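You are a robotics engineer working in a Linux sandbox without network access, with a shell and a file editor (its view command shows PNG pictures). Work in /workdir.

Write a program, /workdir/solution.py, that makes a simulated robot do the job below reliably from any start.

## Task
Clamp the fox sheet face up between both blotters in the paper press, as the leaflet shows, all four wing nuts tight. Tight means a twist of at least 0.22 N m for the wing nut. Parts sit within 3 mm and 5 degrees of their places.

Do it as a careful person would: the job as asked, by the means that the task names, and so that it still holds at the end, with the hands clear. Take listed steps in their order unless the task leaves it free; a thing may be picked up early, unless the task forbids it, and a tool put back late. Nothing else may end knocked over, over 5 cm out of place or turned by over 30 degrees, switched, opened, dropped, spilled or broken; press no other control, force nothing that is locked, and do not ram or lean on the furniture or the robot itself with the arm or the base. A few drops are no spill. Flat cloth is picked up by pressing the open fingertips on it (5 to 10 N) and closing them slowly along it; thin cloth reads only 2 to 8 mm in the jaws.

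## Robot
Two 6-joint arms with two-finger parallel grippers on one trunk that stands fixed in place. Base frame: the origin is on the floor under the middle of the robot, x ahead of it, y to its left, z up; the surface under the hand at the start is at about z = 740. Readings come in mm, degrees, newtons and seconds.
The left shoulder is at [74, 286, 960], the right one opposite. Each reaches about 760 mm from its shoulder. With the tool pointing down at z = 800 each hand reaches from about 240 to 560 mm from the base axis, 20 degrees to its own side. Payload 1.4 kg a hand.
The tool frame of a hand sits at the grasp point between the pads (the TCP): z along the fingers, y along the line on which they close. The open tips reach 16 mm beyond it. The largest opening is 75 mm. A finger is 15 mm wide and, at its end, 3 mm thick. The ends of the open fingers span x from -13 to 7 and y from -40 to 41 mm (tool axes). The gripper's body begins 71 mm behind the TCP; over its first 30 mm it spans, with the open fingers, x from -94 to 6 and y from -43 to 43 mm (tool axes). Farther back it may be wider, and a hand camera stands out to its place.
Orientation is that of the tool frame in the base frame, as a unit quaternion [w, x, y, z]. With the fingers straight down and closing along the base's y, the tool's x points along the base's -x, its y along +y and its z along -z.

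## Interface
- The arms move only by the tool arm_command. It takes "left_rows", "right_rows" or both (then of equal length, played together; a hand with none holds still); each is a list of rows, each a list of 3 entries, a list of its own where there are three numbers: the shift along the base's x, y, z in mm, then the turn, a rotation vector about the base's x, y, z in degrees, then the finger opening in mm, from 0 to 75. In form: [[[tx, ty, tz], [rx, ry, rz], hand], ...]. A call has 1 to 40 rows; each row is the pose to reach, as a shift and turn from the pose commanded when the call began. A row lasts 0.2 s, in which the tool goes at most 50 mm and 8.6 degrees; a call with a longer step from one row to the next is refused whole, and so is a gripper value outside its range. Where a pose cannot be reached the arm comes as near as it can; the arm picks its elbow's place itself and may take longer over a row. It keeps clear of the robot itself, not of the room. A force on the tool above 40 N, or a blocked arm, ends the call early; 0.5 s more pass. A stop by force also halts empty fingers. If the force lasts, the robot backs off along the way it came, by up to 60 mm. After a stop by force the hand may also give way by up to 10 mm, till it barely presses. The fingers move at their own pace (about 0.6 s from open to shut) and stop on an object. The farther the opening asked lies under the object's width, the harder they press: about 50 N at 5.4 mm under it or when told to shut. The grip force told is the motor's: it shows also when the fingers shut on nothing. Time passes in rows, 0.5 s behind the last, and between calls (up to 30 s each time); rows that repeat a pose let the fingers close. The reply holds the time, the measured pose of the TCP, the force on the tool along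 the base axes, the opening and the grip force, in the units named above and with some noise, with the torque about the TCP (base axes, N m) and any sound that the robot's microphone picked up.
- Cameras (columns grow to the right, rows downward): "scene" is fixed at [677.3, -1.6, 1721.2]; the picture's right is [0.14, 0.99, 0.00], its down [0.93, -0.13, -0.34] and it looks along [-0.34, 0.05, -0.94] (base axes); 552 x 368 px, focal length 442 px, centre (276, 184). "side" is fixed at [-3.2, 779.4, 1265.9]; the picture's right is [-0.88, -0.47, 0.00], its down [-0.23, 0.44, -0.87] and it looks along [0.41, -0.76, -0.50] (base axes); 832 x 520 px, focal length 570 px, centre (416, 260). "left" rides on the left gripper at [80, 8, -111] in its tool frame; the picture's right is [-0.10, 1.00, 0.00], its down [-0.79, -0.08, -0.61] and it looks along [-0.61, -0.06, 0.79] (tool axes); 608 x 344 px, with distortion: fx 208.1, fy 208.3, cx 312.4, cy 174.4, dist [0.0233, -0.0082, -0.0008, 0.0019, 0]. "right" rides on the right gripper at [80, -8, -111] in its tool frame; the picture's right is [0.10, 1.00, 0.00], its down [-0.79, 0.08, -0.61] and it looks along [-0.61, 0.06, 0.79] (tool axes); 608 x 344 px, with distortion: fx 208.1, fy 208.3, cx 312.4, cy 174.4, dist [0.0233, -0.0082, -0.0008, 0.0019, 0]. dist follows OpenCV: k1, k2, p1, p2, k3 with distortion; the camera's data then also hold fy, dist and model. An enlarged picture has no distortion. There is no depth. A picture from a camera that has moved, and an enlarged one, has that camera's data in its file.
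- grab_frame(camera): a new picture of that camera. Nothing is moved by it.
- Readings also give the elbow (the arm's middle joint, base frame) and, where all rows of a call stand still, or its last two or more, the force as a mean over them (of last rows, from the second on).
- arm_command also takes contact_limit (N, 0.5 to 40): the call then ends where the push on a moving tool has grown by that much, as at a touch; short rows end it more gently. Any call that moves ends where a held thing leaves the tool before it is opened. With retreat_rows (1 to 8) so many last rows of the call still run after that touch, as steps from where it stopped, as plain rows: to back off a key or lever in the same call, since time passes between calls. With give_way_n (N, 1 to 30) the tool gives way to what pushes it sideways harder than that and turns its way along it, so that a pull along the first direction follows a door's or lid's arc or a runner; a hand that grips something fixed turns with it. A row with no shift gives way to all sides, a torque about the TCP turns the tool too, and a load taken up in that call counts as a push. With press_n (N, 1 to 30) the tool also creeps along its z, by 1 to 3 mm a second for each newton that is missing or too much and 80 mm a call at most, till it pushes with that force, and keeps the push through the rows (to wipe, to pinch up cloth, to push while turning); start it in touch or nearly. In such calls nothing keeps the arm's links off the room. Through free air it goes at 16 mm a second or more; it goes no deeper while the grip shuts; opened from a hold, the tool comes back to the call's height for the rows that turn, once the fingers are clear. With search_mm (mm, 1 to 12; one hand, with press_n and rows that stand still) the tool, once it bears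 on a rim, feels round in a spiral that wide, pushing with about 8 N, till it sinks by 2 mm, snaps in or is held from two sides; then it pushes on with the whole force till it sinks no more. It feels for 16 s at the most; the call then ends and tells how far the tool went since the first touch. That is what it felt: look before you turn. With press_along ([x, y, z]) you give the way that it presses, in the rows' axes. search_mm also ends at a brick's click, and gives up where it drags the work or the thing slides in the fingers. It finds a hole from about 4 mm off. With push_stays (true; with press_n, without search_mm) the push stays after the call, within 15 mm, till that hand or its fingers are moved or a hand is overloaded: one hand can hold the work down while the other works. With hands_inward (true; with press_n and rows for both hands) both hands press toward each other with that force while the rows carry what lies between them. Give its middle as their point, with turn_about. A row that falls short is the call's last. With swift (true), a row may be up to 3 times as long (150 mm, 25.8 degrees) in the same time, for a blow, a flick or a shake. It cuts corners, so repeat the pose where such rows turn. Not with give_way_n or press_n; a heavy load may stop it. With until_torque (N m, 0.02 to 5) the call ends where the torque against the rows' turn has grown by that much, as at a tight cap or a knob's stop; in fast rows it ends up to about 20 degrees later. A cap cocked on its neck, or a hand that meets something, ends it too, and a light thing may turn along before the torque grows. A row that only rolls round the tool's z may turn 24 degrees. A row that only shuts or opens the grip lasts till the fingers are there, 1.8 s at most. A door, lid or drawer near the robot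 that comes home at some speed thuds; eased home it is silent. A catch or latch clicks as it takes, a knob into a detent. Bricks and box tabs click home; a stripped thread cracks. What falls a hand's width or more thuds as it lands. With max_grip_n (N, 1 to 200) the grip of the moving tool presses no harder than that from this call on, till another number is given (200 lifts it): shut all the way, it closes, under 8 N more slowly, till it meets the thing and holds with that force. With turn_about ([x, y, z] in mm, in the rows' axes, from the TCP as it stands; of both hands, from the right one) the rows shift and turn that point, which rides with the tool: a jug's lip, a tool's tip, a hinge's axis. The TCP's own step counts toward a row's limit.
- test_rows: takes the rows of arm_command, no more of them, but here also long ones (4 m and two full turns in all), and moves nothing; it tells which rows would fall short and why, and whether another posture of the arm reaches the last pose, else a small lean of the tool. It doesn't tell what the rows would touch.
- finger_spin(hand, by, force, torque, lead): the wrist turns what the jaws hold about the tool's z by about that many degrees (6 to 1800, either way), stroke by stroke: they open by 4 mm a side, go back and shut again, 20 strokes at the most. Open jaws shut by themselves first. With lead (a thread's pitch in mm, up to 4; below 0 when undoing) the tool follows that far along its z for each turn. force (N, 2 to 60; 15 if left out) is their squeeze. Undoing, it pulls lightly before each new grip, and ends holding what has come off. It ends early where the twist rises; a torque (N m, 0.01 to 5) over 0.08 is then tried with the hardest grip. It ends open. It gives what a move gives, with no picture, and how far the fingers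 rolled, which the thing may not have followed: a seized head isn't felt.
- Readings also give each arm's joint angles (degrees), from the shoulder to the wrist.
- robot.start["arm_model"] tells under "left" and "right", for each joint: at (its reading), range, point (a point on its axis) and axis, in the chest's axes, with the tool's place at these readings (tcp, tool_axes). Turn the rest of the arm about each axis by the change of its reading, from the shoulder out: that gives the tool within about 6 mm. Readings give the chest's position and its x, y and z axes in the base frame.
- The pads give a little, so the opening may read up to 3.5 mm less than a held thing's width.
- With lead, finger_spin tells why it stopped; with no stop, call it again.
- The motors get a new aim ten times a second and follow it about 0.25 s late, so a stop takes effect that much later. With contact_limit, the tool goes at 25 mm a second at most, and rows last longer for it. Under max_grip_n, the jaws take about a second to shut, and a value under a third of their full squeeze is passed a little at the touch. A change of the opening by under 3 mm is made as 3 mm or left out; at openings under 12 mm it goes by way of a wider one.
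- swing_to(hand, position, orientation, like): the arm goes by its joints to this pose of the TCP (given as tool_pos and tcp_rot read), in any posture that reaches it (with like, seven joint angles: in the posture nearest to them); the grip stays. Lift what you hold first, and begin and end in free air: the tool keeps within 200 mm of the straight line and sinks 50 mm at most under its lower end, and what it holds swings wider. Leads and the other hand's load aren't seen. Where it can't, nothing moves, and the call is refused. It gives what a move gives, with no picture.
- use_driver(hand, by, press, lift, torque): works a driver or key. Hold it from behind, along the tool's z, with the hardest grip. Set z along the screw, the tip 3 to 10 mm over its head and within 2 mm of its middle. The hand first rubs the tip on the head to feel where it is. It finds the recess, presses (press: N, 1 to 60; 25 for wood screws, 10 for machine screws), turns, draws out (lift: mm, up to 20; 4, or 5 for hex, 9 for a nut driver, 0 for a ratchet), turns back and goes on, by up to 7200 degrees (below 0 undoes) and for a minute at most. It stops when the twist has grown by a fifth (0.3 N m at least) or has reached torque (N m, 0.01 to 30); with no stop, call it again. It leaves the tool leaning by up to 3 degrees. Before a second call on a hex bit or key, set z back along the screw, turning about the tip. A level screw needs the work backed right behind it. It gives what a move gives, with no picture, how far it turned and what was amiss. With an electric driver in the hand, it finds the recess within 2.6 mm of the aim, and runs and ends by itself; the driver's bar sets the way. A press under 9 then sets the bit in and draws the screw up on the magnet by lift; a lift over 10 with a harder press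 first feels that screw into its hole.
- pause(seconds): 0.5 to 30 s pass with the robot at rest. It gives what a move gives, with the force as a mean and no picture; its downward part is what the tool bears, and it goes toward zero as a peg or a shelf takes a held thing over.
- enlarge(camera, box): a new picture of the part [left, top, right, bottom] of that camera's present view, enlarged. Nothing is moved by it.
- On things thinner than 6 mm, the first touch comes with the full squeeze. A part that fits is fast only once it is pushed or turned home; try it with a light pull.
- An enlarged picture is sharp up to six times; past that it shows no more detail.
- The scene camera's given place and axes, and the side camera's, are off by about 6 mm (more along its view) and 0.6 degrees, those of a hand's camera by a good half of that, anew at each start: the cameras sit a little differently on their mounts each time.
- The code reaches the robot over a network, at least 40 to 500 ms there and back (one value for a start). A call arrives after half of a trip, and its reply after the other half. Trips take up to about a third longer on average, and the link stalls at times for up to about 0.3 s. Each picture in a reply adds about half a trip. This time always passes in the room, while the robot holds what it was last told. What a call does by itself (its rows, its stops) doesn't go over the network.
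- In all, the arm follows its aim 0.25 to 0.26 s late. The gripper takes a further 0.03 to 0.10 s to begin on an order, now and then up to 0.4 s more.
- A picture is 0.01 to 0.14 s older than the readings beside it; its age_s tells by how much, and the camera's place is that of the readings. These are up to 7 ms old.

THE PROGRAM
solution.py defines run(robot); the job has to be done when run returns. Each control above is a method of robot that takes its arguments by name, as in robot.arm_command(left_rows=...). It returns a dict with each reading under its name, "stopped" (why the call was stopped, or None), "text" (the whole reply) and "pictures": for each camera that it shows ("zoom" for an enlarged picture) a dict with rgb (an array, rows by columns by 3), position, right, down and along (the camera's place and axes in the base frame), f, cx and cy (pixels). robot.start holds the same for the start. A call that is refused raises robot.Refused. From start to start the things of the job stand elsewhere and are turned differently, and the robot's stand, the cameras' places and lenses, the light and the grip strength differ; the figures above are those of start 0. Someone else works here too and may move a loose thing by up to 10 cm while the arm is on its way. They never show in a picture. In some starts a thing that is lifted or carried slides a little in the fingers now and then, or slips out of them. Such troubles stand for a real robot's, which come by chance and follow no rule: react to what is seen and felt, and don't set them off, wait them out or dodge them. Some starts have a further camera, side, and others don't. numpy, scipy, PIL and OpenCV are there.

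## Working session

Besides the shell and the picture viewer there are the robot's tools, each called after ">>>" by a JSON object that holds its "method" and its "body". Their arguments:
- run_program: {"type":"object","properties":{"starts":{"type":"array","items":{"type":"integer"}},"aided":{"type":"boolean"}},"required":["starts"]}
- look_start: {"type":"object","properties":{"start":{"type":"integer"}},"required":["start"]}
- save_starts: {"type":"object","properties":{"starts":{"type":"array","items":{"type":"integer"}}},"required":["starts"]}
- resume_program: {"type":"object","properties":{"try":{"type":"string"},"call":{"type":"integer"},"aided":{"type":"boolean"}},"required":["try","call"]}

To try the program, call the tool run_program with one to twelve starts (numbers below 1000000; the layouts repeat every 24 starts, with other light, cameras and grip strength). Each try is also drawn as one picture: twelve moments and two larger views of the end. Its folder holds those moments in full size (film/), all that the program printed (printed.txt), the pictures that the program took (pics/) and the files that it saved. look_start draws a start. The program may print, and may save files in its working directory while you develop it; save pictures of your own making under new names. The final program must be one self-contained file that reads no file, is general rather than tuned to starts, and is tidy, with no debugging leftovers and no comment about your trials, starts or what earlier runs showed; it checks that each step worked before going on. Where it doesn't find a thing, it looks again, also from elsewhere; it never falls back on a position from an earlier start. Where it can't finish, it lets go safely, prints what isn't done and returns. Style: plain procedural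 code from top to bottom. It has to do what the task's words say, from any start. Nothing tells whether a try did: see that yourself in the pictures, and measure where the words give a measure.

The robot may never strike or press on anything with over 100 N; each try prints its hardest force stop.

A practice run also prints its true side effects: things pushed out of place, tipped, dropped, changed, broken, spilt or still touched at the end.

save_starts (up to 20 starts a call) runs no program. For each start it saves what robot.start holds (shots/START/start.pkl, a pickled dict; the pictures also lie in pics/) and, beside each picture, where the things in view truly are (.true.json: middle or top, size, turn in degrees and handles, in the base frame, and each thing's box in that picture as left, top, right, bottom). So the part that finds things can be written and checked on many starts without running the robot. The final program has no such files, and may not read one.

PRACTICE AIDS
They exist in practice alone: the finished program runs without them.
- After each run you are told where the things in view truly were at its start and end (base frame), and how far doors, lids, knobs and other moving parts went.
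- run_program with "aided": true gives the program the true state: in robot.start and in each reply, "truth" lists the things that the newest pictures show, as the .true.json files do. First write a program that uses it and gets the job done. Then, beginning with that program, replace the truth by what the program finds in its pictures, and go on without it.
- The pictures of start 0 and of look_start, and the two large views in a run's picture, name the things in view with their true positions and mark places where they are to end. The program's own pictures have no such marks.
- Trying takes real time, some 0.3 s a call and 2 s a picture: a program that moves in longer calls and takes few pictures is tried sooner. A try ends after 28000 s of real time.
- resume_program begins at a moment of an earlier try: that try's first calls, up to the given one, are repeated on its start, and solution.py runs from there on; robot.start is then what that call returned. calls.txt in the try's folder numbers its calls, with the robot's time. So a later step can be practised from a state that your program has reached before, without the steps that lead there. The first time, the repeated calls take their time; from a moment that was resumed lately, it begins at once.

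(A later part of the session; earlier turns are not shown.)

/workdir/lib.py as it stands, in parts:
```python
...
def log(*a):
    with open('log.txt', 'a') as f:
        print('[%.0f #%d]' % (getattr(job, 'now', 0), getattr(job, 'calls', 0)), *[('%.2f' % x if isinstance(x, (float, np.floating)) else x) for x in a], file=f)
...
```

```bash
cd /workdir && for d in runs/084_*; do echo "== $d"; grep -h "TROUBLE" $d/log.txt | cut -c1-160; done; echo; grep -n "laid\|slid\|aim\|covered\|slide with\|rough" runs/084_start173/log.txt | cut -c1-170 | head -60
```

```text
== runs/084_start164
[523 #396] TROUBLE put_washers Slip('the arm was stopped: stopped in row 4 (left hand): the held thing left the tool; the commanded pose is now the measured one
[1384 #887] TROUBLE put_nuts Trouble('the fingers did not close on the part as they should') 
== runs/084_start165
== runs/084_start166
== runs/084_start167
[687 #532] TROUBLE stack_sheets Trouble('a sheet could not be brought to its place') 
[2130 #1356] TROUBLE tighten_nuts Trouble('the press is not where it was') 
[2137 #1371] TROUBLE tighten_nuts Trouble('the press is not where it was') 
[2491 #1570] TROUBLE return_press Trouble('the press is not where it was') 
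[2524 #1601] TROUBLE return_press Trouble('the press is not where it was') 
== runs/084_start168
[530 #321] TROUBLE stack_sheets Trouble('a sheet could not be brought to its place') 
[955 #580] TROUBLE stack_sheets Trouble('a sheet could not be brought to its place') 
[1383 #847] TROUBLE stack_sheets Trouble('a sheet could not be brought to its place') 
== runs/084_start169
[383 #289] TROUBLE put_washers Slip('the arm was stopped: stopped in row 7 (left hand): the held thing left the tool; the commanded pose is now the measured one
== runs/084_start170
[280 #226] TROUBLE stack_sheets Trouble('the base is not where it was') 
[398 #310] TROUBLE lay_plate Slip('the arm was stopped: stopped in row 12 (left hand): the held thing left the tool; the commanded pose is now the measured one'
[1293 #831] TROUBLE put_nuts Trouble('a part is not where it was seen') 
== runs/084_start171
== runs/084_start172
[349 #273] TROUBLE lay_plate Slip('the arm was stopped: stopped in row 12 (left hand): the held thing left the tool; the commanded pose is now the measured one'
[868 #655] TROUBLE put_nuts Slip('the arm was stopped: stopped in row 8 (left hand): the held thing left the tool; the commanded pose is now the measured one') 
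== runs/084_start173
[114 #104] TROUBLE stack_sheets Trouble('no clear way for the left arm') 
[122 #111] TROUBLE stack_sheets Trouble('no clear way for the left arm') 
== runs/084_start174
[526 #391] TROUBLE put_washers Slip('the arm was stopped: stopped in row 7 (left hand): the held thing left the tool; the commanded pose is now the measured one
== runs/084_start175
[423 #354] TROUBLE put_washers Trouble('a part is not where it was seen') 

132:[180 #175] snapshot laid0
134:[180 #177] rough [-1.01 -7.58  0.  ]
135:[180 #177] 089_laid 0 [-1.86 -7.28 -0.33] 0.99 120
136:[180 #177] slide with left [ 0. 34.] 0.98 [ 0.63 -0.13 -0.77] [ -5.47  40.7   20.25 -99.49  -4.37  71.3 ] [-1.86 -7.28 -0.33]
139:[196 #184] 090_laid 0 [-1.86 -7.13 -0.42] 0.99 71
140:[199 #186] 091_laid 0 [-2.31 -6.83 -0.42] 0.99 72
142:[200 #188] 092_laid 0 [-2.76 -5.98 -0.33] 0.99 72
144:[203 #190] 093_laid 0 [-2.91 -5.53 -0.33] 0.99 72
146:[204 #192] 094_laid 0 [-2.76 -5.38 -0.33] 0.99 72
148:[205 #194] 095_laid 0 [-2.61 -5.23 -0.33] 0.99 73
150:[207 #196] 096_laid 0 [-2.31 -5.08 -0.33] 0.99 73
152:[208 #198] 097_laid 0 [-2.01 -4.63 -0.33] 0.98 73
154:[210 #200] 098_laid 0 [-1.86 -4.18 -0.42] 0.99 73
156:[211 #202] 099_laid 0 [-1.16 -2.33 -0.24] 0.99 74
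158:[212 #204] 100_laid 0 [-1.01 -2.03 -0.24] 0.99 74
160:[213 #206] 101_laid 0 [-0.56 -1.18 -0.24] 0.99 75
162:[214 #208] 102_laid 0 [-0.41 -0.73 -0.33] 0.98 75
164:[214 #208] slid [-0.41 -0.73 -0.33] 4.91 5.60
167:[228 #215] rough [ 0.83 -1.53  0.  ]
168:[228 #215] 104_laid 0 [ 0.68 -0.68 -0.33] 0.98 120
185:[272 #245] snapshot laid1
187:[272 #247] 113_laid 1 [-2.85  3.45 -0.93] 0.95 120
188:[272 #247] slide with right [ 25. -34.] 0.15 [ 0.48  0.42 -0.77] [  33.59   75.36  -47.65  -65.91    8.74 -101.87] [-2.85  3.45 -0.93]
191:[289 #253] 114_laid 1 [-4.55  1.85 -1.11] 0.98 84
192:[291 #255] 115_laid 1 [-2.55  1.85 -1.11] 0.99 84
194:[293 #257] 116_laid 1 [-2.55  1.85 -1.11] 0.99 85
196:[294 #259] 117_laid 1 [-2.55  1.3  -1.11] 0.99 84
198:[296 #261] 118_laid 1 [-2.    1.15 -1.2 ] 0.99 84
200:[298 #263] 119_laid 1 [-2.    1.15 -1.2 ] 0.99 84
202:[299 #265] 120_laid 1 [-1.85  1.15 -1.2 ] 0.98 83
204:[300 #267] 121_laid 1 [-1.85  1.15 -1.2 ] 0.99 82
206:[301 #269] 122_laid 1 [-1.7   1.15 -1.2 ] 0.99 82
208:[302 #271] 123_laid 1 [-1.25  1.15 -1.2 ] 0.99 80
210:[303 #273] 124_laid 1 [-1.25  1.15 -1.2 ] 0.99 80
212:[304 #275] 125_laid 1 [-0.95  1.   -1.2 ] 0.99 80
214:[305 #277] 126_laid 1 [-0.4   0.55 -1.2 ] 0.99 81
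216:[305 #277] slid [-0.4   0.55 -1.2 ] 3.40 1.50
219:[319 #284] 128_laid 1 [ 0.45  1.   -1.2 ] 0.98 120
220:[319 #286] 129_laid 0 [ 0.98 -0.98 -0.33] 0.98 120
234:[359 #312] snapshot laid2
235:[359 #312] aim [-0.7   0.57  0.  ]
237:[359 #314] rough [-1.38  6.42 -2.  ]
238:[359 #314] 136_laid 2 [-3.23  5.57 -1.07] 0.74 120
239:[359 #314] slide with right [ 25. -34.] 0.56 [ 0.54  0.48 -0.69] [ 42.56  72.11 -40.19 -76.35   2.95  76.5 ] [-3.23  5.57 -1.07]
242:[380 #321] 137_laid 2 [-3.08  5.42 -0.98] 0.75 71
243:[381 #323] 138_laid 2 [-3.08  5.42 -0.98] 0.75 73
245:[383 #325] 139_laid 2 [-3.23  5.27 -1.07] 0.78 75
247:[386 #327] 140_laid 2 [-3.23  4.97 -1.16] 0.78 77
249:[388 #329] 141_laid 2 [-2.93  4.12 -1.16] 0.79 77
251:[390 #331] 142_laid 2 [-2.93  3.82 -1.16] 0.78 76
253:[394 #333] 143_laid 2 [-2.93  3.67 -1.25] 0.79 76
255:[396 #335] 144_laid 2 [-2.78  3.67 -1.25] 0.80 76
257:[397 #337] 145_laid 2 [-2.48  3.52 -1.25] 0.81 76
259:[398 #339] 146_laid 2 [-2.33  3.52 -1.25] 0.80 76
261:[399 #341] 147_laid 2 [ 4.67 -2.18 -5.09] 0.55 79
263:[402 #343] 148_laid 2 [ 4.52 -4.88 -4.49] 0.73 79
265:[406 #345] 149_laid 2 [ 4.37 -4.88 -4.58] 0.75 78
267:[408 #347] 150_laid 2 [ 4.37 -4.88 -4.58] 0.75 78
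269:[409 #349] 151_laid 2 [ 4.37 -4.88 -4.58] 0.75 78
271:[410 #351] 152_laid 2 [ 4.37 -4.88 -4.58] 0.75 78
```

View /workdir/runs/084_start173/film.png

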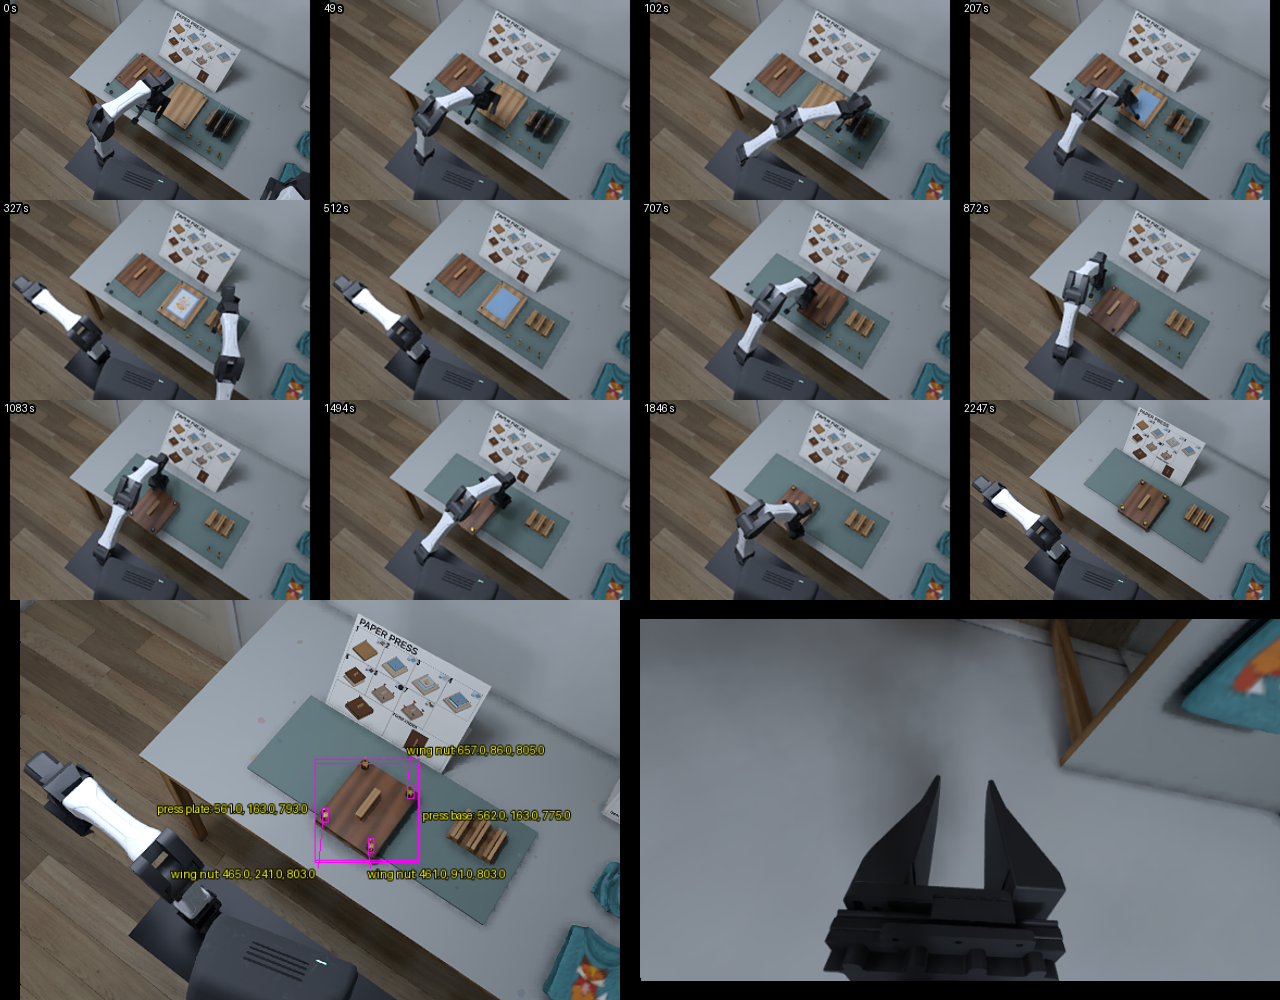

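```bash
cd /workdir && grep -n "slid \|aim\|covered\|slide with\|rough\| 120$" runs/084_start173/log.txt | cut -c1-150 | tail -22; echo; grep -n "slid \|slide with\|TROUBLE\|snapshot laid" runs/084_start168/log.txt | cut -c1-150 | head -70
```

```text
238:[359 #314] 136_laid 2 [-3.23  5.57 -1.07] 0.74 120
239:[359 #314] slide with right [ 25. -34.] 0.56 [ 0.54  0.48 -0.69] [ 42.56  72.11 -40.19 -76.35   2.95  76.5 ] [-3.23  5.57 -1.07]
283:[417 #361] slid [ 4.37 -4.88 -4.58] 6.93 8.00
286:[436 #368] rough [ 6.88 -3.37 -4.  ]
287:[436 #368] 159_laid 2 [ 5.88 -3.37 -4.51] 0.78 120
288:[436 #368] slide with left [-25.  34.] 0.48 [ 0.63 -0.12 -0.77] [ -17.78   38.16   28.79 -105.32    3.79 -103.96] [ 5.88 -3.37 -4.51]
302:[460 #385] slid [-3.22 -0.37 -4.24] 0.02 1.50
305:[472 #392] rough [-1.22  0.42 -4.  ]
306:[472 #392] 167_laid 2 [-2.92 -0.73 -4.09] 0.78 120
307:[472 #392] slide with right [ 25. -34.] 0.42 [ 0.48  0.42 -0.77] [  33.31   73.12  -43.52  -67.78    8.78 -101.82] [-2.92 -0.73 -4.09]
327:[498 #415] slid [-0.07  1.32 -4.  ] 0.31 1.50
330:[512 #422] rough [ 0.72  2.47 -4.  ]
331:[512 #422] 178_laid 2 [ 0.57  1.87 -3.91] 0.77 120
332:[512 #422] slide with right [-50.  17.] 0.53 [ 0.42  0.48 -0.77] [ 40.27  72.19 -42.94 -67.38   9.27 -88.23] [ 0.57  1.87 -3.91]
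346:[536 #439] slid [-1.78 -1.38 -3.55] 0.52 1.50
349:[549 #446] rough [ 0.83 -1.53 -4.  ]
350:[549 #446] 186_laid 2 [-1.17 -1.08 -3.64] 0.82 120
351:[549 #446] slide with left [50. 34.] 0.57 [ 0.71 -0.13 -0.69] [  -4.73   47.57   10.97 -103.21   -4.43   72.07] [-1.17 -1.08 -3.64]
369:[576 #467] slid [-2.02  1.62 -3.07] 2.53 1.50
372:[588 #474] rough [-1.28  2.42 -2.  ]
373:[588 #474] 196_laid 2 [-1.83  1.57 -3.2 ] 0.81 120
374:[588 #475] 197_covered [1.05 1.07 0.99 0.97]

64:[122 #89] snapshot laid0
68:[122 #91] slide with right [  0. -34.] 0.58 [ 0.51  0.39 -0.77] [ 30.58  47.23   8.35 -93.77   5.99 -88.34] [-1.11 37.95 -0.78]
88:[158 #114] slid [-2.01 35.35 -1.05] 22.08 8.00
93:[174 #121] slide with right [  0. -34.] 1.00 [ 0.51  0.39 -0.77] [  31.05   46.54   11.45  -96.23    5.59 -101.83] [-1.89 35.38 -1.02]
111:[208 #142] slid [-2.19 34.48 -1.02] 20.43 8.00
116:[223 #149] slide with right [  0. -34.] 1.07 [ 0.51  0.39 -0.77] [  30.96   46.44   11.67  -96.34    5.59 -101.82] [-2.04 34.38 -1.02]
134:[257 #170] slid [-2.34 33.63 -1.11] 19.37 8.00
139:[273 #177] slide with right [  0. -34.] 1.14 [ 0.51  0.39 -0.77] [  30.88   46.34   11.86  -96.44    5.6  -101.81] [-2.16 33.48 -1.07]
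157:[307 #198] slid [-2.46 32.58 -1.07] 20.35 8.00
162:[323 #205] slide with right [  0. -34.] 1.22 [ 0.51  0.39 -0.77] [  30.81   46.25   12.05  -96.53    5.6  -101.8 ] [-2.31 32.63 -1.07]
182:[359 #228] slid [-2.61 31.58 -1.16] 22.39 8.00
187:[374 #235] slide with right [  0. -17.] 0.72 [ 0.57  0.44 -0.69] [  31.01   47.63   10.84 -102.66    6.88  -76.44] [-2.43 31.64 -1.13]
205:[409 #256] slid [-2.73 30.74 -1.13] 20.14 8.00
210:[425 #263] slide with right [  0. -17.] 0.75 [ 0.57  0.44 -0.69] [  30.94   47.54   11.02 -102.75    6.88  -76.43] [-2.55 30.79 -1.13]
230:[461 #286] slid [-2.85 29.89 -1.13] 22.46 8.00
235:[477 #293] slide with right [  0. -17.] 0.80 [ 0.57  0.44 -0.69] [  30.88   47.46   11.19 -102.83    6.89  -76.43] [-2.7  30.09 -1.13]
255:[514 #316] slid [-3.   29.19 -1.13] 22.82 8.00
257:[530 #321] TROUBLE stack_sheets Trouble('a sheet could not be brought to its place') 
274:[536 #346] slide with right [  0. -17.] 0.75 [ 0.57  0.44 -0.69] [  30.8    47.37   11.37 -102.93    6.9   -76.42] [-2.53 30.12 -1.22]
292:[579 #367] slid [-2.83 29.37 -1.22] 20.87 8.00
297:[595 #374] slide with right [  0. -17.] 0.78 [ 0.51  0.39 -0.77] [ 31.35  47.68   7.45 -93.32   5.96 -88.38] [-2.65 29.38 -1.22]
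317:[631 #397] slid [-3.4  26.48 -1.22] 20.89 8.00
322:[647 #404] slide with right [  0. -17.] 0.91 [ 0.51  0.39 -0.77] [  31.77   47.01   10.5   -95.74    5.56 -101.86] [-3.07 26.53 -1.22]
342:[683 #427] slid [-3.22 25.63 -1.22] 22.23 8.00
347:[699 #434] slide with right [  0. -17.] 0.90 [ 0.51  0.39 -0.77] [  31.69   46.94   10.64  -95.81    5.56 -101.86] [-3.04 25.69 -1.22]
367:[736 #457] slid [-3.34 24.64 -1.13] 22.56 8.00
372:[751 #464] slide with right [  0. -17.] 0.94 [ 0.51  0.39 -0.77] [  31.6    46.84   10.85  -95.92    5.57 -101.85] [-3.19 24.69 -1.13]
392:[787 #487] slid [-3.34 23.79 -1.13] 22.07 8.00
397:[802 #494] slide with right [  0. -17.] 0.94 [ 0.51  0.39 -0.77] [  31.54   46.78   10.97  -95.98    5.57 -101.85] [-3.19 23.99 -1.13]
415:[837 #515] slid [-3.34 23.09 -1.13] 20.28 8.00
420:[853 #522] slide with right [  0. -17.] 0.93 [ 0.51  0.39 -0.77] [  31.46   46.71   11.11  -96.05    5.57 -101.84] [-3.16 23.14 -1.13]
442:[889 #547] slid [-3.46 22.09 -1.13] 24.93 8.00
447:[905 #554] slide with right [  0. -17.] 0.98 [ 0.51  0.39 -0.77] [  31.38   46.6    11.33  -96.16    5.58 -101.83] [-3.31 22.14 -1.13]
465:[939 #575] slid [-3.46 21.39 -1.13] 20.32 8.00
467:[955 #580] TROUBLE stack_sheets Trouble('a sheet could not be brought to its place') 
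484:[962 #605] slide with right [0. 0.] 0.00 [ 0.5   0.4  -0.77] [ 32.19  48.45   5.88 -92.53   5.91 -88.43] [-3.36 22.28 -1.13]
504:[1006 #628] slid [-3.51 21.53 -1.13] 21.93 8.00
509:[1022 #635] slide with right [  0. -17.] 0.99 [ 0.51  0.39 -0.77] [  31.25   46.46   11.61  -96.31    5.59 -101.82] [-3.36 21.58 -1.13]
527:[1057 #656] slid [-3.66 20.68 -1.13] 20.13 8.00
532:[1072 #663] slide with right [  0. -17.] 1.03 [ 0.51  0.39 -0.77] [  31.17   46.37   11.79  -96.4     5.6  -101.82] [-3.48 20.73 -1.13]
552:[1107 #686] slid [-3.78 19.83 -1.13] 21.54 8.00
557:[1123 #693] slide with right [  0. -17.] 1.03 [ 0.51  0.39 -0.77] [  31.1    46.3    11.94  -96.48    5.6  -101.81] [-3.48 19.88 -1.13]
577:[1158 #716] slid [-3.78 18.83 -1.04] 21.18 8.00
582:[1174 #723] slide with right [0. 0.] 0.00 [ 0.56  0.45 -0.69] [  31.29   47.69   10.71 -102.59    6.87  -76.45] [-3.63 18.88 -1.13]
602:[1210 #746] slid [-3.78 18.13 -1.04] 22.95 8.00
607:[1226 #753] slide with right [0. 0.] 0.00 [ 0.5   0.4  -0.77] [ 31.84  48.02   6.76 -92.97   5.94 -88.4 ] [-3.75 18.18 -1.13]
629:[1262 #778] slid [-3.9  17.28 -1.04] 24.38 8.00
634:[1278 #785] slide with right [0. 0.] 0.00 [ 0.5   0.4  -0.77] [ 31.76  47.93   6.93 -93.06   5.94 -88.4 ] [-3.75 17.28 -1.07]
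656:[1315 #810] slid [-3.9  16.53 -1.07] 20.29 8.00
661:[1331 #817] slide with right [0. 0.] 0.00 [ 0.5   0.4  -0.77] [ 31.7   47.85   7.09 -93.14   5.95 -88.39] [-3.87 16.59 -1.07]
683:[1367 #842] slid [-4.02 15.69 -1.07] 23.33 8.00
685:[1383 #847] TROUBLE stack_sheets Trouble('a sheet could not be brought to its place') 
702:[1390 #872] slide with left [0. 0.] 0.00 [ 0.56 -0.31 -0.77] [ -23.67   37.05   29.06 -108.9    -4.79   90.09] [-3.84 16.7  -1.07]
740:[1445 #914] slid [ 1.26  0.05 -1.7 ] 8.87 8.00
757:[1499 #945] snapshot laid1
760:[1499 #947] slide with right [  0. -34.] 0.29 [ 0.53  0.36 -0.77] [ 26.85  44.35  13.95 -96.49   6.19 -88.11] [0.55 2.85 1.11]
784:[1530 #974] slid [-0.75  0.8   0.93] 2.72 1.50
801:[1582 #1007] snapshot laid2
```

```bash
cd /workdir && sed -n 50,88p runs/084_start168/log.txt | grep -v "_laid" | cut -c1-190; sed -n 702,740p runs/084_start168/log.txt | grep -v "_laid" | cut -c1-190 | head -14; echo;  grep -n "slid \|slide with\|TROUBLE\|snapshot laid" runs/084_start167/log.txt | cut -c1-150 | head -50
```

```text
[84 #66] cal right 5 5 [-0.   -0.07 -0.27 -1.43 -1.74  1.41 -0.   -0.02 -0.01  0.2   0.09 -0.   -0.69  8.78 -1.68 -2.61 -1.82  3.21  0.16  0.06  0.15] rms 0.65
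[84 #66] snapshot cal
[85 #67] regain right False [ 0.57 -1.23 -1.14  0.02  0.15 -0.15]
[90 #69] 024_sheet [-1.13  2.75 -0.37  0.04  0.01 -0.13] 0.91
[96 #73] gap 1.00 2.00
[98 #74] PLAN right 68 [-0.41 -0.91 -0.01]
[99 #75] regain right False [-0.37 -0.43 -0.24 -0.08  0.1   0.07]
[102 #77] 025_held [ 0.22  0.13 -0.    1.75  0.63  0.25] 0.93
[102 #78] 026_base [-0.06 -0.05 -0.   -0.   -0.   -0.03] 1.00 0.70
[105 #81] 027_drift [-2.45  0.67  0.49] [-0.49 -0.13  0.08] 0.95
[105 #82] 028_held [-0.28  1.2  -7.41 -1.74  0.63 -0.02] 1.00
[108 #83] touch [ 0.34  1.57  4.31  0.42 -0.16  0.11] [1.9 0.6 2. ]
[112 #85] ease [ 0.39  0.95 -0.08  0.14  0.06  0.02] 0.42
[117 #88] regain right False [-0.34  0.06 -0.42 -0.02  0.07  0.02]
[122 #89] snapshot laid0
[122 #90] 029_base [ 0.04  0.09 -0.    0.   -0.    0.01] 0.77 1.00
[122 #91] rough [-0.66 39.8   0.  ]
[122 #91] slide with right [  0. -34.] 0.58 [ 0.51  0.39 -0.77] [ 30.58  47.23   8.35 -93.77   5.99 -88.34] [-1.11 37.95 -0.78]
[129 #92] regain right False [ 0.32  0.25  0.2  -0.02 -0.11  0.04]
[141 #97] touched [-0.76 -0.7  -1.72 -0.16 -0.16  0.13] [-0.01  0.05  0.36 -0.42 -0.1   0.24]
[144 #100]   drag [-20.06 -32.24] want [-0.52  1.38 -1.45] got [-0.04 -0.22 -0.18  1.21 -0.68] e [ 0.67  4.98 -2.15] slip [-2.   -1.97] 4.00
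[145 #102]   drag [-19.74 -32.44] want [-0.49  1.32 -1.44] got [ 0.26 -0.43 -0.02  1.28 -1.43] e [ 0.72  4.79 -1.84] slip [-1.1  -2.49] 5.60
[148 #104]   drag [-18.23 -31.21] want [-0.46  1.23 -1.44] got [-0.03 -0.42  0.34  0.73 -0.87] e [ 1.37  6.46 -2.71] slip [-3.13 -2.31] 7.84
[152 #106]   drag [-18.11 -31.11] want [-0.44  1.19 -1.43] got [ 0.22 -0.12 -0.12  0.79 -0.92] e [ 1.99  8.09 -3.44] slip [-1.18 -0.9 ] 8.00
[154 #108]   drag [-17.86 -31.09] want [-0.42  1.15 -1.43] got [ 0.13 -0.16  0.02  0.51 -0.69] e [ 1.91  8.37 -3.92] slip [-1.15 -0.72] 8.00
[155 #110]   drag [-17.71 -31.  ] want [-0.41  1.12 -1.42] got [ 0.07 -0.22 -0.03  0.78 -0.71] e [ 1.82  8.03 -4.27] slip [-1.77 -1.31] 8.00
[156 #112]   drag [-17.48 -30.96] want [-0.39  1.09 -1.42] got [ 0.11 -0.37 -0.02  0.98 -1.3 ] e [ 1.86  7.73 -4.04] slip [-1.99 -2.92] 8.00
[158 #114]   drag [-17.29 -31.06] want [-0.37  1.04 -1.41] got [ 0.   -0.47  0.19  0.89 -1.2 ] e [ 1.97  7.7  -4.06] slip [-2.65 -3.6 ] 8.00
[158 #114] slid [-2.01 35.35 -1.05] 22.08 8.00
[1390 #872] slide with left [0. 0.] 0.00 [ 0.56 -0.31 -0.77] [ -23.67   37.05   29.06 -108.9    -4.79   90.09] [-3.84 16.7  -1.07]
[1404 #873] regain left False [0. 0. 0. 0. 0. 0.]
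[1416 #879] touched [ 2.61 -1.53  2.91 -0.29 -0.77  0.09] [-0.24 -0.05  0.07 -0.58  0.18  0.1 ]
[1419 #882]   drag [ 12.28 -12.16] want [ 0.73 -1.85 -1.22] got [ 0.    0.29  0.14 -0.58 -0.41] e [ 2.67  2.49 -0.17] slip [ 0.03 -1.27] 4.00
[1421 #884]   drag [ 12.33 -12.11] want [ 0.75 -1.89 -1.22] got [ 0.19  0.33 -0.11 -0.5  -0.8 ] e [ 2.92  2.39 -0.25] slip [ 0.93 -2.25] 5.60
[1424 #886]   drag [ 12.3  -11.93] want [ 0.77 -1.93 -1.23] got [ 0.23  0.92  0.15 -2.33 -1.3 ] e [3.2  5.68 0.44] slip [ 2.   -2.15] 7.84
[1427 #888]   drag [ 10.99 -11.4 ] want [ 0.81 -2.01 -1.28] got [ 0.12  0.64  0.08 -1.4  -0.88] e [4.32 6.92 0.65] slip [-0.44 -0.62] 7.84
[1428 #890]   drag [  8.93 -10.53] want [ 0.82 -2.   -1.35] got [ 0.07  0.6   0.01 -1.5  -0.91] e [4.48 7.07 0.42] slip [-0.2  -0.35] 7.84
[1430 #892]   drag [ 6.39 -8.97] want [ 0.82 -1.96 -1.44] got [ 0.05  0.74 -0.01 -1.8  -0.87] e [4.48 7.48 0.08] slip [ 0.14 -0.22] 7.84
[1432 #894]   drag [ 3.55 -7.25] want [ 0.77 -1.76 -1.56] got [ 0.31  0.88 -0.03 -1.98 -1.84] e [4.35 7.92 0.63] slip [-0.42 -0.47] 7.84
[1433 #896]   drag [ 0.66 -5.22] want [ 0.48 -0.94 -1.41] got [ 0.05  0.76 -0.07 -1.63 -0.98] e [4.11 8.38 0.2 ] slip [-0.13  0.15] 7.84
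[1436 #898]   drag [-1.76 -2.87] want [-0.07  0.41 -0.71] got [ 0.01 -0.19 -0.1   0.4  -0.19] e [ 2.45  9.3  -0.13] slip [-0.19 -0.06] 7.84
[1437 #900]   drag [-1.88 -2.42] want [-0.13  0.53 -0.58] got [ 0.01  0.01 -0.    0.1  -0.09] e [ 2.27  9.68 -0.39] slip [-0.35 -0.02] 7.84
[1438 #902]   drag [-1.84 -2.21] want [-0.13  0.54 -0.53] got [-0.03 -0.02  0.01 -0.   -0.02] e [ 2.21  9.77 -0.7 ] slip [0.14 0.03] 7.84

67:[122 #95] snapshot laid0
71:[122 #97] slide with left [ 0. 17.] 0.03 [ 0.68 -0.23 -0.69] [ -11.46   38.98   30.45 -113.07   -3.77   74.19] [ 0.11  3.45 -0.33]
115:[164 #145] slid [-0.29 -3.8  -0.15] 1.78 4.00
120:[176 #152] slide with left [ 0. 17.] 0.14 [ 0.68 -0.22 -0.69] [ -10.64   39.02   30.36 -113.02   -3.75   74.21] [-0.49 -3.72 -0.18]
138:[202 #174] slid [-0.09 -0.72 -0.27] 4.40 4.00
155:[255 #207] snapshot laid1
158:[255 #209] slide with left [0. 0.] 0.00 [ 0.62 -0.18 -0.77] [  -9.     38.53   24.62 -100.91   -2.88   73.87] [ 0.15 -3.7  -0.09]
170:[277 #226] slid [-0.05 -0.85 -0.27] 1.61 1.50
188:[329 #261] snapshot laid2
193:[329 #263] slide with left [ 0. 17.] 0.72 [ 0.68 -0.22 -0.69] [ -10.39   38.7    29.99 -112.35   -3.72   74.23] [-1.64 -6.17  0.6 ]
229:[376 #304] slid [3.16 0.73 6.45] 7.27 8.00
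234:[390 #311] slide with left [ 25. -34.] 2.29 [ 0.55 -0.12 -0.83] [ -5.49  34.55  26.53 -92.78  -2.34  73.16] [2.79 0.72 6.33]
258:[418 #338] slid [-1.66 -1.43  6.24] 2.79 1.50
263:[429 #345] slide with right [-50.  34.] 1.12 [ 0.5   0.41 -0.77] [ 42.69  68.98 -35.46 -74.48   0.11 101.62] [-1.94 -1.72  6.24]
273:[454 #359] slid [2.71 3.33 5.85] 1.23 1.50
278:[467 #366] slide with left [50.  0.] 0.74 [ 0.53 -0.17 -0.83] [ -9.77  31.4   32.44 -95.41  -2.67  72.66] [2.57 2.95 5.73]
290:[493 #383] slid [ 0.67 -5.15  6.33] 1.37 1.50
295:[504 #390] slide with right [-50.  34.] 0.11 [ 0.5   0.41 -0.77] [ 43.03  69.42 -36.37 -74.02   0.11 101.63] [ 0.59 -5.19  6.33]
307:[528 #406] slid [3.44 2.71 5.43] 0.66 1.50
312:[541 #413] slide with left [ 25. -34.] 0.79 [ 0.55 -0.13 -0.83] [ -5.59  34.61  26.42 -92.73  -2.33  73.17] [3.02 2.05 5.13]
356:[585 #460] slid [-3.08 -5.3   8.61] 2.53 1.50
361:[597 #467] slide with right [-50.  34.] 0.75 [ 0.5   0.41 -0.77] [ 42.71  70.62 -38.83 -72.76   0.13 101.65] [-3.24 -4.02  8.68]
379:[628 #488] slid [2.81 4.13 8.77] 21.83 5.76
384:[645 #495] slide with left [50. 34.] 3.47 [ 0.6  -0.24 -0.77] [ -15.07   32.71   40.75 -110.89   -2.77   99.  ] [0.49 0.82 8.24]
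412:[676 #527] slid [ 4.34 -5.13  7.49] 3.72 1.50
414:[687 #532] TROUBLE stack_sheets Trouble('a sheet could not be brought to its place') 
431:[694 #555] slide with left [-50. -34.] 0.49 [ 0.63 -0.13 -0.77] [ -16.92   44.04   16.82  -98.92    5.15 -101.57] [ 3.68 -5.3   7.22]
449:[730 #577] slid [-0.77  1.5   4.46] 2.40 1.50
454:[742 #584] slide with right [50. 34.] 0.04 [ 0.44  0.47 -0.77] [ 40.2   55.66 -11.33 -85.11   6.33 -75.96] [-0.74  1.66  4.51]
472:[770 #606] slid [ 1.91 -1.44  3.82] 5.03 2.10
477:[784 #613] slide with left [-50. -34.] 0.32 [ 0.63 -0.14 -0.77] [ -17.58   44.59   15.67  -98.34    5.12 -101.61] [ 1.8  -1.67  3.82]
493:[808 #633] slid [0.3  1.58 2.68] 0.33 1.50
498:[821 #640] slide with left [25.  0.] 0.21 [ 0.61 -0.19 -0.77] [  -9.3    34.79   31.41 -103.81   -3.24   73.44] [0.04 1.59 2.69]
532:[857 #678] slid [-0.31 -9.16  4.22] 0.43 1.50
537:[868 #685] slide with left [-25. -34.] 0.47 [ 0.63 -0.13 -0.77] [-17.82  41.39  20.43 -99.79   5.77 -87.83] [-0.02 -8.81  4.33]
555:[896 #707] slid [ 1.18 -0.06  1.78] 3.98 1.50
1045:[2130 #1356] TROUBLE tighten_nuts Trouble('the press is not where it was') 
1053:[2137 #1371] TROUBLE tighten_nuts Trouble('the press is not where it was') 
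1237:[2491 #1570] TROUBLE return_press Trouble('the press is not where it was') 
1253:[2524 #1601] TROUBLE return_press Trouble('the press is not where it was') 
```

```bash
cd /workdir && cat > t90.py <<'E'
import numpy as np,re
# base, yaw, lower, fox, upper, plate, nuts
D={164:((471,19,-90),(471,19),(471,18),(470,21),(470,20),[(569,95),(373,-56),(569,-55),(373,94)],2),
165:((563,48,-93),(562,48),(563,48),(562,48),(562,48),[(664,119),(468,128),(461,-22),(657,-31)],2),
166:((434,147,179),(434,146),(434,147),(434,147),(434,147),[(358,49),(508,48),(360,245),(510,244)],0),
167:((530,165,75),(530,166),(530,166),(529,165),(528,165),[(415,119),(644,212),(455,264),(604,67)],2.5),
168:((504,33,-87),(505,33),(504,33),(505,32),(504,32),[(402,102),(597,113),(606,-37),(410,-48)],0),
169:((509,200,-90),(508,200),(509,198),(509,199),(508,200),[(411,125),(411,275),(607,274),(607,124)],0),
170:((509,206,-91),(508,206),(509,204),(508,207),(509,206),[(409,132),(608,279),(412,282),(605,129)],2),
171:((563,152,-92),(563,151),(562,150),(562,152),(562,152),[(662,224),(462,80),(466,230),(658,74)],2),
172:((512,152,-90),(512,152),(513,151),(512,154),(512,153),[(609,76),(611,226),(413,78),(415,228)],2),
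173:((562,163,-91),(562,162),(562,165),(560,165),(561,163),[(461,91),(661,236),(465,241),(657,86)],2),
174:((514,-1,-93),(515,-1),(514,-3),(513,-2),(514,-2),[(615,69),(420,78),(608,-81),(413,-72)],2),
175:((510,102,-91),(510,101),(510,101),(510,102),(509,102),[(608,176),(411,28),(412,178),(607,26)],2)}
np.set_printoptions(precision=1,suppress=True,floatmode='fixed',sign=' ')
for s,(b,l,f,u,p,n,t) in D.items():
    c=(np.sum(n,0)+[4*t*35/196,0]+b[:2])/5
    txt=open(f'runs/084_start{s}/log.txt').read()
    m={}
    for i,o in re.findall(r'_laid (\d) \[([^\]]*)\]',txt): m[int(i)]=np.array(o.split(),float)
    aim=re.findall(r'\] aim \[([^\]]*)\]',txt)[-1]
    a=np.radians(b[2]); R=np.array([[np.cos(a),np.sin(a)],[-np.sin(a),np.cos(a)]])
    print(s,*[f'{R@(np.array(x)-c)} m{m[i][:2]} |' for i,x in enumerate((l,f,u))],'pl',R@(np.array(p)-c),'aim',np.array(aim.split(),float)[:2])
E
python3 t90.py; grep -n "job.base = \|job.base, " src/e_survey.py | head
```

```text
164 [ 0.4 -0.3] m[-0.2 -0.6] | [ 1.4 -0.3] m[-0.6 -0.6] | [-1.6 -1.3] m[-1.2  1.6] | pl [-0.6 -1.3] aim [-0.7  0.6]
165 [ 0.4 -0.9] m[-0.7  0.2] | [ 0.4  0.1] m[-0.6  0.8] | [ 0.4 -0.9] m[-1.1  0.6] | pl [ 0.4 -0.9] aim [-0.5  0.7]
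166 [-0.0  0.6] m[-0.9 -0.9] | [ 0.0 -0.4] m[ 0.1  0.0] | [ 0.0 -0.4] m[ 0.4  0.3] | pl [ 0.0 -0.4] aim [ 0.8  0.4]
167 [ 0.6  0.1] m[-0.3 -0.3] | [ 0.6  0.1] m[-0.2 -0.7] | [-0.6  0.8] m[ 1.3  0.6] | pl [-0.9  1.8] aim [ 0.8 -0.4]
168 [-0.3  1.2] m[ 1.1 -0.2] | [-0.4  0.2] m[-0.6  0.7] | [ 0.7  1.2] m[-0.8  0.3] | pl [ 0.6  0.2] aim [-0.7  0.6]
169 [-0.4 -1.0] m[-0.3  0.9] | [ 1.6 -0.0] m[-0.3 -0.7] | [ 0.6 -0.0] m[-0.8  0.5] | pl [-0.4 -1.0] aim [-0.7  0.6]
170 [-0.4 -0.9] m[-0.7 -0.2] | [ 1.6  0.1] m[-0.7 -0.3] | [-1.4 -0.9] m[ 0.1  0.0] | pl [-0.4  0.1] aim [-0.7  0.6]
171 [ 1.0  0.5] m[ 0.4 -0.6] | [ 2.0 -0.4] m[-0.4 -1.3] | [ 0.0 -0.5] m[-0.6  1.0] | pl [ 0.0 -0.5] aim [-0.7  0.6]
172 [-0.0 -0.3] m[-0.5 -0.1] | [ 1.0  0.7] m[ 1.1 -0.4] | [-2.0 -0.3] m[-1.5  1.1] | pl [-1.0 -0.3] aim [-0.7  0.6]
173 [ 1.4  0.5] m[ 1.0 -1.0] | [-1.6  0.5] m[ 0.5  1.0] | [-1.6 -1.5] m[-1.8  1.6] | pl [ 0.4 -0.5] aim [-0.7  0.6]
174 [-0.4  0.7] m[ 0.4  0.5] | [ 1.6 -0.2] m[-0.4 -0.3] | [ 0.7 -1.3] m[-1.4  0.9] | pl [ 0.6 -0.3] aim [-0.5  0.7]
175 [ 1.0  0.1] m[-0.2 -1.2] | [ 1.0  0.1] m[-0.8  0.7] | [-0.0  0.1] m[-0.7  0.6] | pl [ 0.0 -0.9] aim [-0.6  0.7]
160:    allowed = shown & over_board(map_points(830), 30) & (box_distance(job.base, (*PRESS, 99), map_points(830)) > 30)
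175:    bodies += [apply(job.base, cylinder(20, 0, 45) + stud) for stud in STUDS]
176:    bodies += [] if on_plate else [apply(job.base, BASE.body[0]), apply(job.plate.T, PLATE.body[0])]
222:    return [apply(job.base, block(PRESS, -17, (stack_height(3) + PLATE_THICK) * job.closed))]
342:    job.base = base
349:    job.base = levelled(base, BASE_Z)
```

```bash
cd /workdir && cat src/dev.py; cat peek.py; cat exp20.py; grep -n "rel(" src/*.py | cut -c1-140
```

```text
# development aids
import pickle, time, os
np.set_printoptions(precision=2, suppress=True, linewidth=200)
_n = [0]
def log(*a):
    with open('log.txt', 'a') as f:
        print('[%.0f #%d]' % (getattr(job, 'now', 0), getattr(job, 'calls', 0)), *[('%.2f' % x if isinstance(x, (float, np.floating)) else x) for x in a], file=f)
def overlay(view):
    im = np.ascontiguousarray(view.image[:, :, ::-1].clip(0, 255).astype('u1'))
    v, uv, w, g = getattr(job, 'last_fit', (None,) * 4)
    if v is view:
        for p, gg, ww in zip(uv, g, w):
            if abs(p).max() < 5000: cv2.circle(im, (int(p[0]), int(p[1])), 1, (0, 255, 0) if gg > .3 else (0, 0, 255) if ww > .3 else (255, 0, 0), -1)
    return im
def show(name, view, *a, **extra):
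    _n[0] += 1
    os.makedirs('dbg', exist_ok=True)
    f = 'dbg/%03d_%s' % (_n[0], name)
    cv2.imwrite(f + '.jpg', overlay(view), [1, 88])
    pickle.dump(dict(rgb=view.image.clip(0, 255).astype('u1'), T=view.T, f=view.f, centre=view.centre, screens=view.screens, tools=[tool_pose(x) for x in job.arms], gaps=[x.gap for x in job.arms], **extra), open(f + '.pkl', 'wb'))
    log(f[4:], *a)
def load_view(f):
    d = pickle.load(open(f, 'rb'))
    return SimpleNamespace(image=d['rgb'].astype('f4'), decoys=np.zeros(d['rgb'].shape[:2], 'f4'), **d)
class Spy:
    def __init__(s, r): s.r = r; s.start = r.start; s.Refused = r.Refused; job.calls = 0; job.truth = r.start.get('truth')
    def __getattr__(s, k):
        def call(**kw):
            job.calls += 1
            r = getattr(s.r, k)(**kw)
            job.now = r.get('time_s', getattr(job, 'now', 0))
            if r.get('truth'): job.truth = r['truth']
            odd = [l for l in r['text'].split('\n') if not l.startswith(('time_s', 'left_', 'right_', 'chest', 'left joints', 'right joints', 'taken')) and 'times; it has' not in l]
            if odd: log('   >>', k, ' | '.join(odd)[:400])
            return r
        return call
KINDS = dict(NUT=NUT, WASHER=WASHER, PLATE=PLATE, BLOTTER=BLOTTER, FOX=FOX)
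class _P(pickle.Pickler):
    def persistent_id(s, o):
        for k, v in KINDS.items():
            if o is v: return k
class _U(pickle.Unpickler):
    def persistent_load(s, k): return KINDS[k]
def snapshot(name):
    d = {k: v for k, v in vars(job).items() if k not in ('robot', 'last_fit', 'mishaps')}
    with open('state_%s.pkl' % name, 'wb') as f: _P(f).dump((d, job.robot.start))
    log('snapshot', name)
def load_state(f):
    d, start = _U(open(f, 'rb')).load()
    vars(job).update(d)
    for a in job.arms: a.burden = getattr(a, 'burden', 0 * Z); a.threading = getattr(a, 'threading', False)
    for k, v in dict(setbacks=0, chance=np.random.default_rng(0), home=None, stacked=3, surveyed=True, troubled=False, closed=job.plate.state=='laid').items():
        if not hasattr(job, k): setattr(job, k, v)
    if not hasattr(job, 'seats'): job.seats = new_seats()
    for sheet in job.sheets: sheet.aim = getattr(sheet, 'aim', np.zeros(3))
    for seat in job.seats: seat.tight = getattr(seat, 'tight', False)
    return start
def restore(robot, f):
    start = load_state(f); calls = job.calls
    now = robot.start
    job.mishaps = (Trouble, robot.Refused, ValueError, cv2.error)
    job.robot = Spy(robot); job.robot.start = start; job.calls = calls
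    if 'left_tool_pos' in now: note(now)
def truth(name):
    return [t for t in job.truth if t['name'] == name]
def shot(name, cam, P, pad):
    if cam == 'side': v = enlarged('side', camera_pose(job.robot.start['pictures']['side']), P, pad)
    elif cam == 'scene': v = scene_view(P, pad)
    else: v = hand_view(cam, P, pad)
    show(name, v); return v
def record(arm, part, options):
    with open('moves.pkl', 'ab') as f: pickle.dump((arm.name, np.array([inverse(arm, T)[0] for T in part]), arm.q, arm.held and arm.held.kind.half[0], arm.force, arm.torque, arm.gap, list(options)), f)
def rel(*names):
    if not job.truth: return
    job.robot.grab_frame(camera='scene')
    if not truth('press base'): return log('TRUE no base')
    b=truth('press base')[0]
    log('TRUE',b['centre'][:2],b['yaw'],[(t['name'][-5:],np.subtract(t['centre'],b['centre']).tolist(),wrap(t['yaw']-b['yaw'],180),t['tilt']) for name in names for t in truth(name) if t['tilt'] not in (88,92) and t is not b])

def resume(robot, name):
    import glob
    best = None
    for f in sorted(glob.glob('/workdir/runs/*/state_%s.pkl' % name))[::-1][:60]:
        d, _ = _U(open(f, 'rb')).load()
        miss = abs(d['now'] - robot.start['time_s'])
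        if best is None or miss < best[0]: best = (miss, f)
        if miss < 1.2: break
    restore(robot, best[1]); log('RESUMED', best[1][14:], best[0])

def tr(name,near):
    job.robot.grab_frame(camera='scene')
    c=[t for t in job.truth if t['name']==name]
    if not c: log('TRUE none',name);return
    t=min(c,key=lambda t:np.linalg.norm(np.subtract(t['centre'],near)))
    log('TRUE',t['name'],t['centre'],t.get('yaw'),t.get('tilt'))
    return t

def probe(arm, seat):
    foot, gap, wings = come_to_nut(arm, seat)
    take_hub(arm, foot, wings_at(arm, foot, wings)[0])
    q0 = arm.q.copy(); c0 = inverse(arm, arm.command)[0]; out = []
    for k in range(1, 30):
        T = turned(forward(arm, c0), forward(arm, q0)[:3, 3], Z, -1.2 * k)
        send(arm, [T, T, T])
        out.append((round(float(q0[5] - arm.q[5]), 1), round(float(arm.torque[2]), 2)))
        if arm.torque[2] > 0.6: break
    log('PROBE', seat.index, out)
    send(arm, [forward(arm, arm.q)]); fingers(arm, NUT_OPENING)
    log('PROBE went', wings - see_nut(arm, seat, foot, gap, wings + np.arange(0, 180, 15))[2])
    rise(arm, 35)
import numpy as np
def run(robot):
    s=robot.start
    print({k:s[k] for k in s if k.startswith('right') and k[6:] in('tool_pos','tcp_rot','wrist_force','finger_gap')})
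    for cam in ('right','side','scene'):
        try: r=robot.grab_frame(camera=cam)
        except Exception as e: continue
        for t in r.get('truth',[]):
            if t['name'] in('blotter','fox sheet') and cam=='right': print(cam,t['name'],t['centre'],t['yaw'],t.get('tilt'))
    r=robot.enlarge(camera='right',box=[150,60,470,300])
def run(robot):
    restore(robot, '/workdir/runs/061_start100/state_trouble568.pkl'); job.troubled = True
    do_steps(STEPS[5:6])
    for arm in job.arms: withdraw(arm)
src/dev.py:73:def rel(*names):
src/h_sheets.py:440:        rel("blotter", "fox sheet")  # DEV
src/h_sheets.py:470:            rel("blotter", "fox sheet"); snapshot("laid%d" % index)  # DEV
src/h_sheets.py:479:    rel("blotter", "fox sheet"); snapshot("sheets")  # DEV
src/i_plate.py:129:    rel("press plate")  # DEV
src/i_plate.py:136:    rel("press plate")  # DEV
src/i_plate.py:184:    rel("blotter", "press plate"); snapshot("plate")  # DEV
src/l_moving.py:122:    rel("blotter", "press plate")  # DEV
src/l_moving.py:148:    rel("blotter", "press plate")  # DEV
src/m_steps.py:41:            rel("blotter", "press plate", "spacer washer"); snapshot("washers")  # DEV
src/m_steps.py:97:            rel("blotter", "fox sheet"); snapshot("down%d" % sum(seat.down for seat in job.seats))  # DEV
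src/m_steps.py:120:                rel("blotter", "press plate")  # DEV
```

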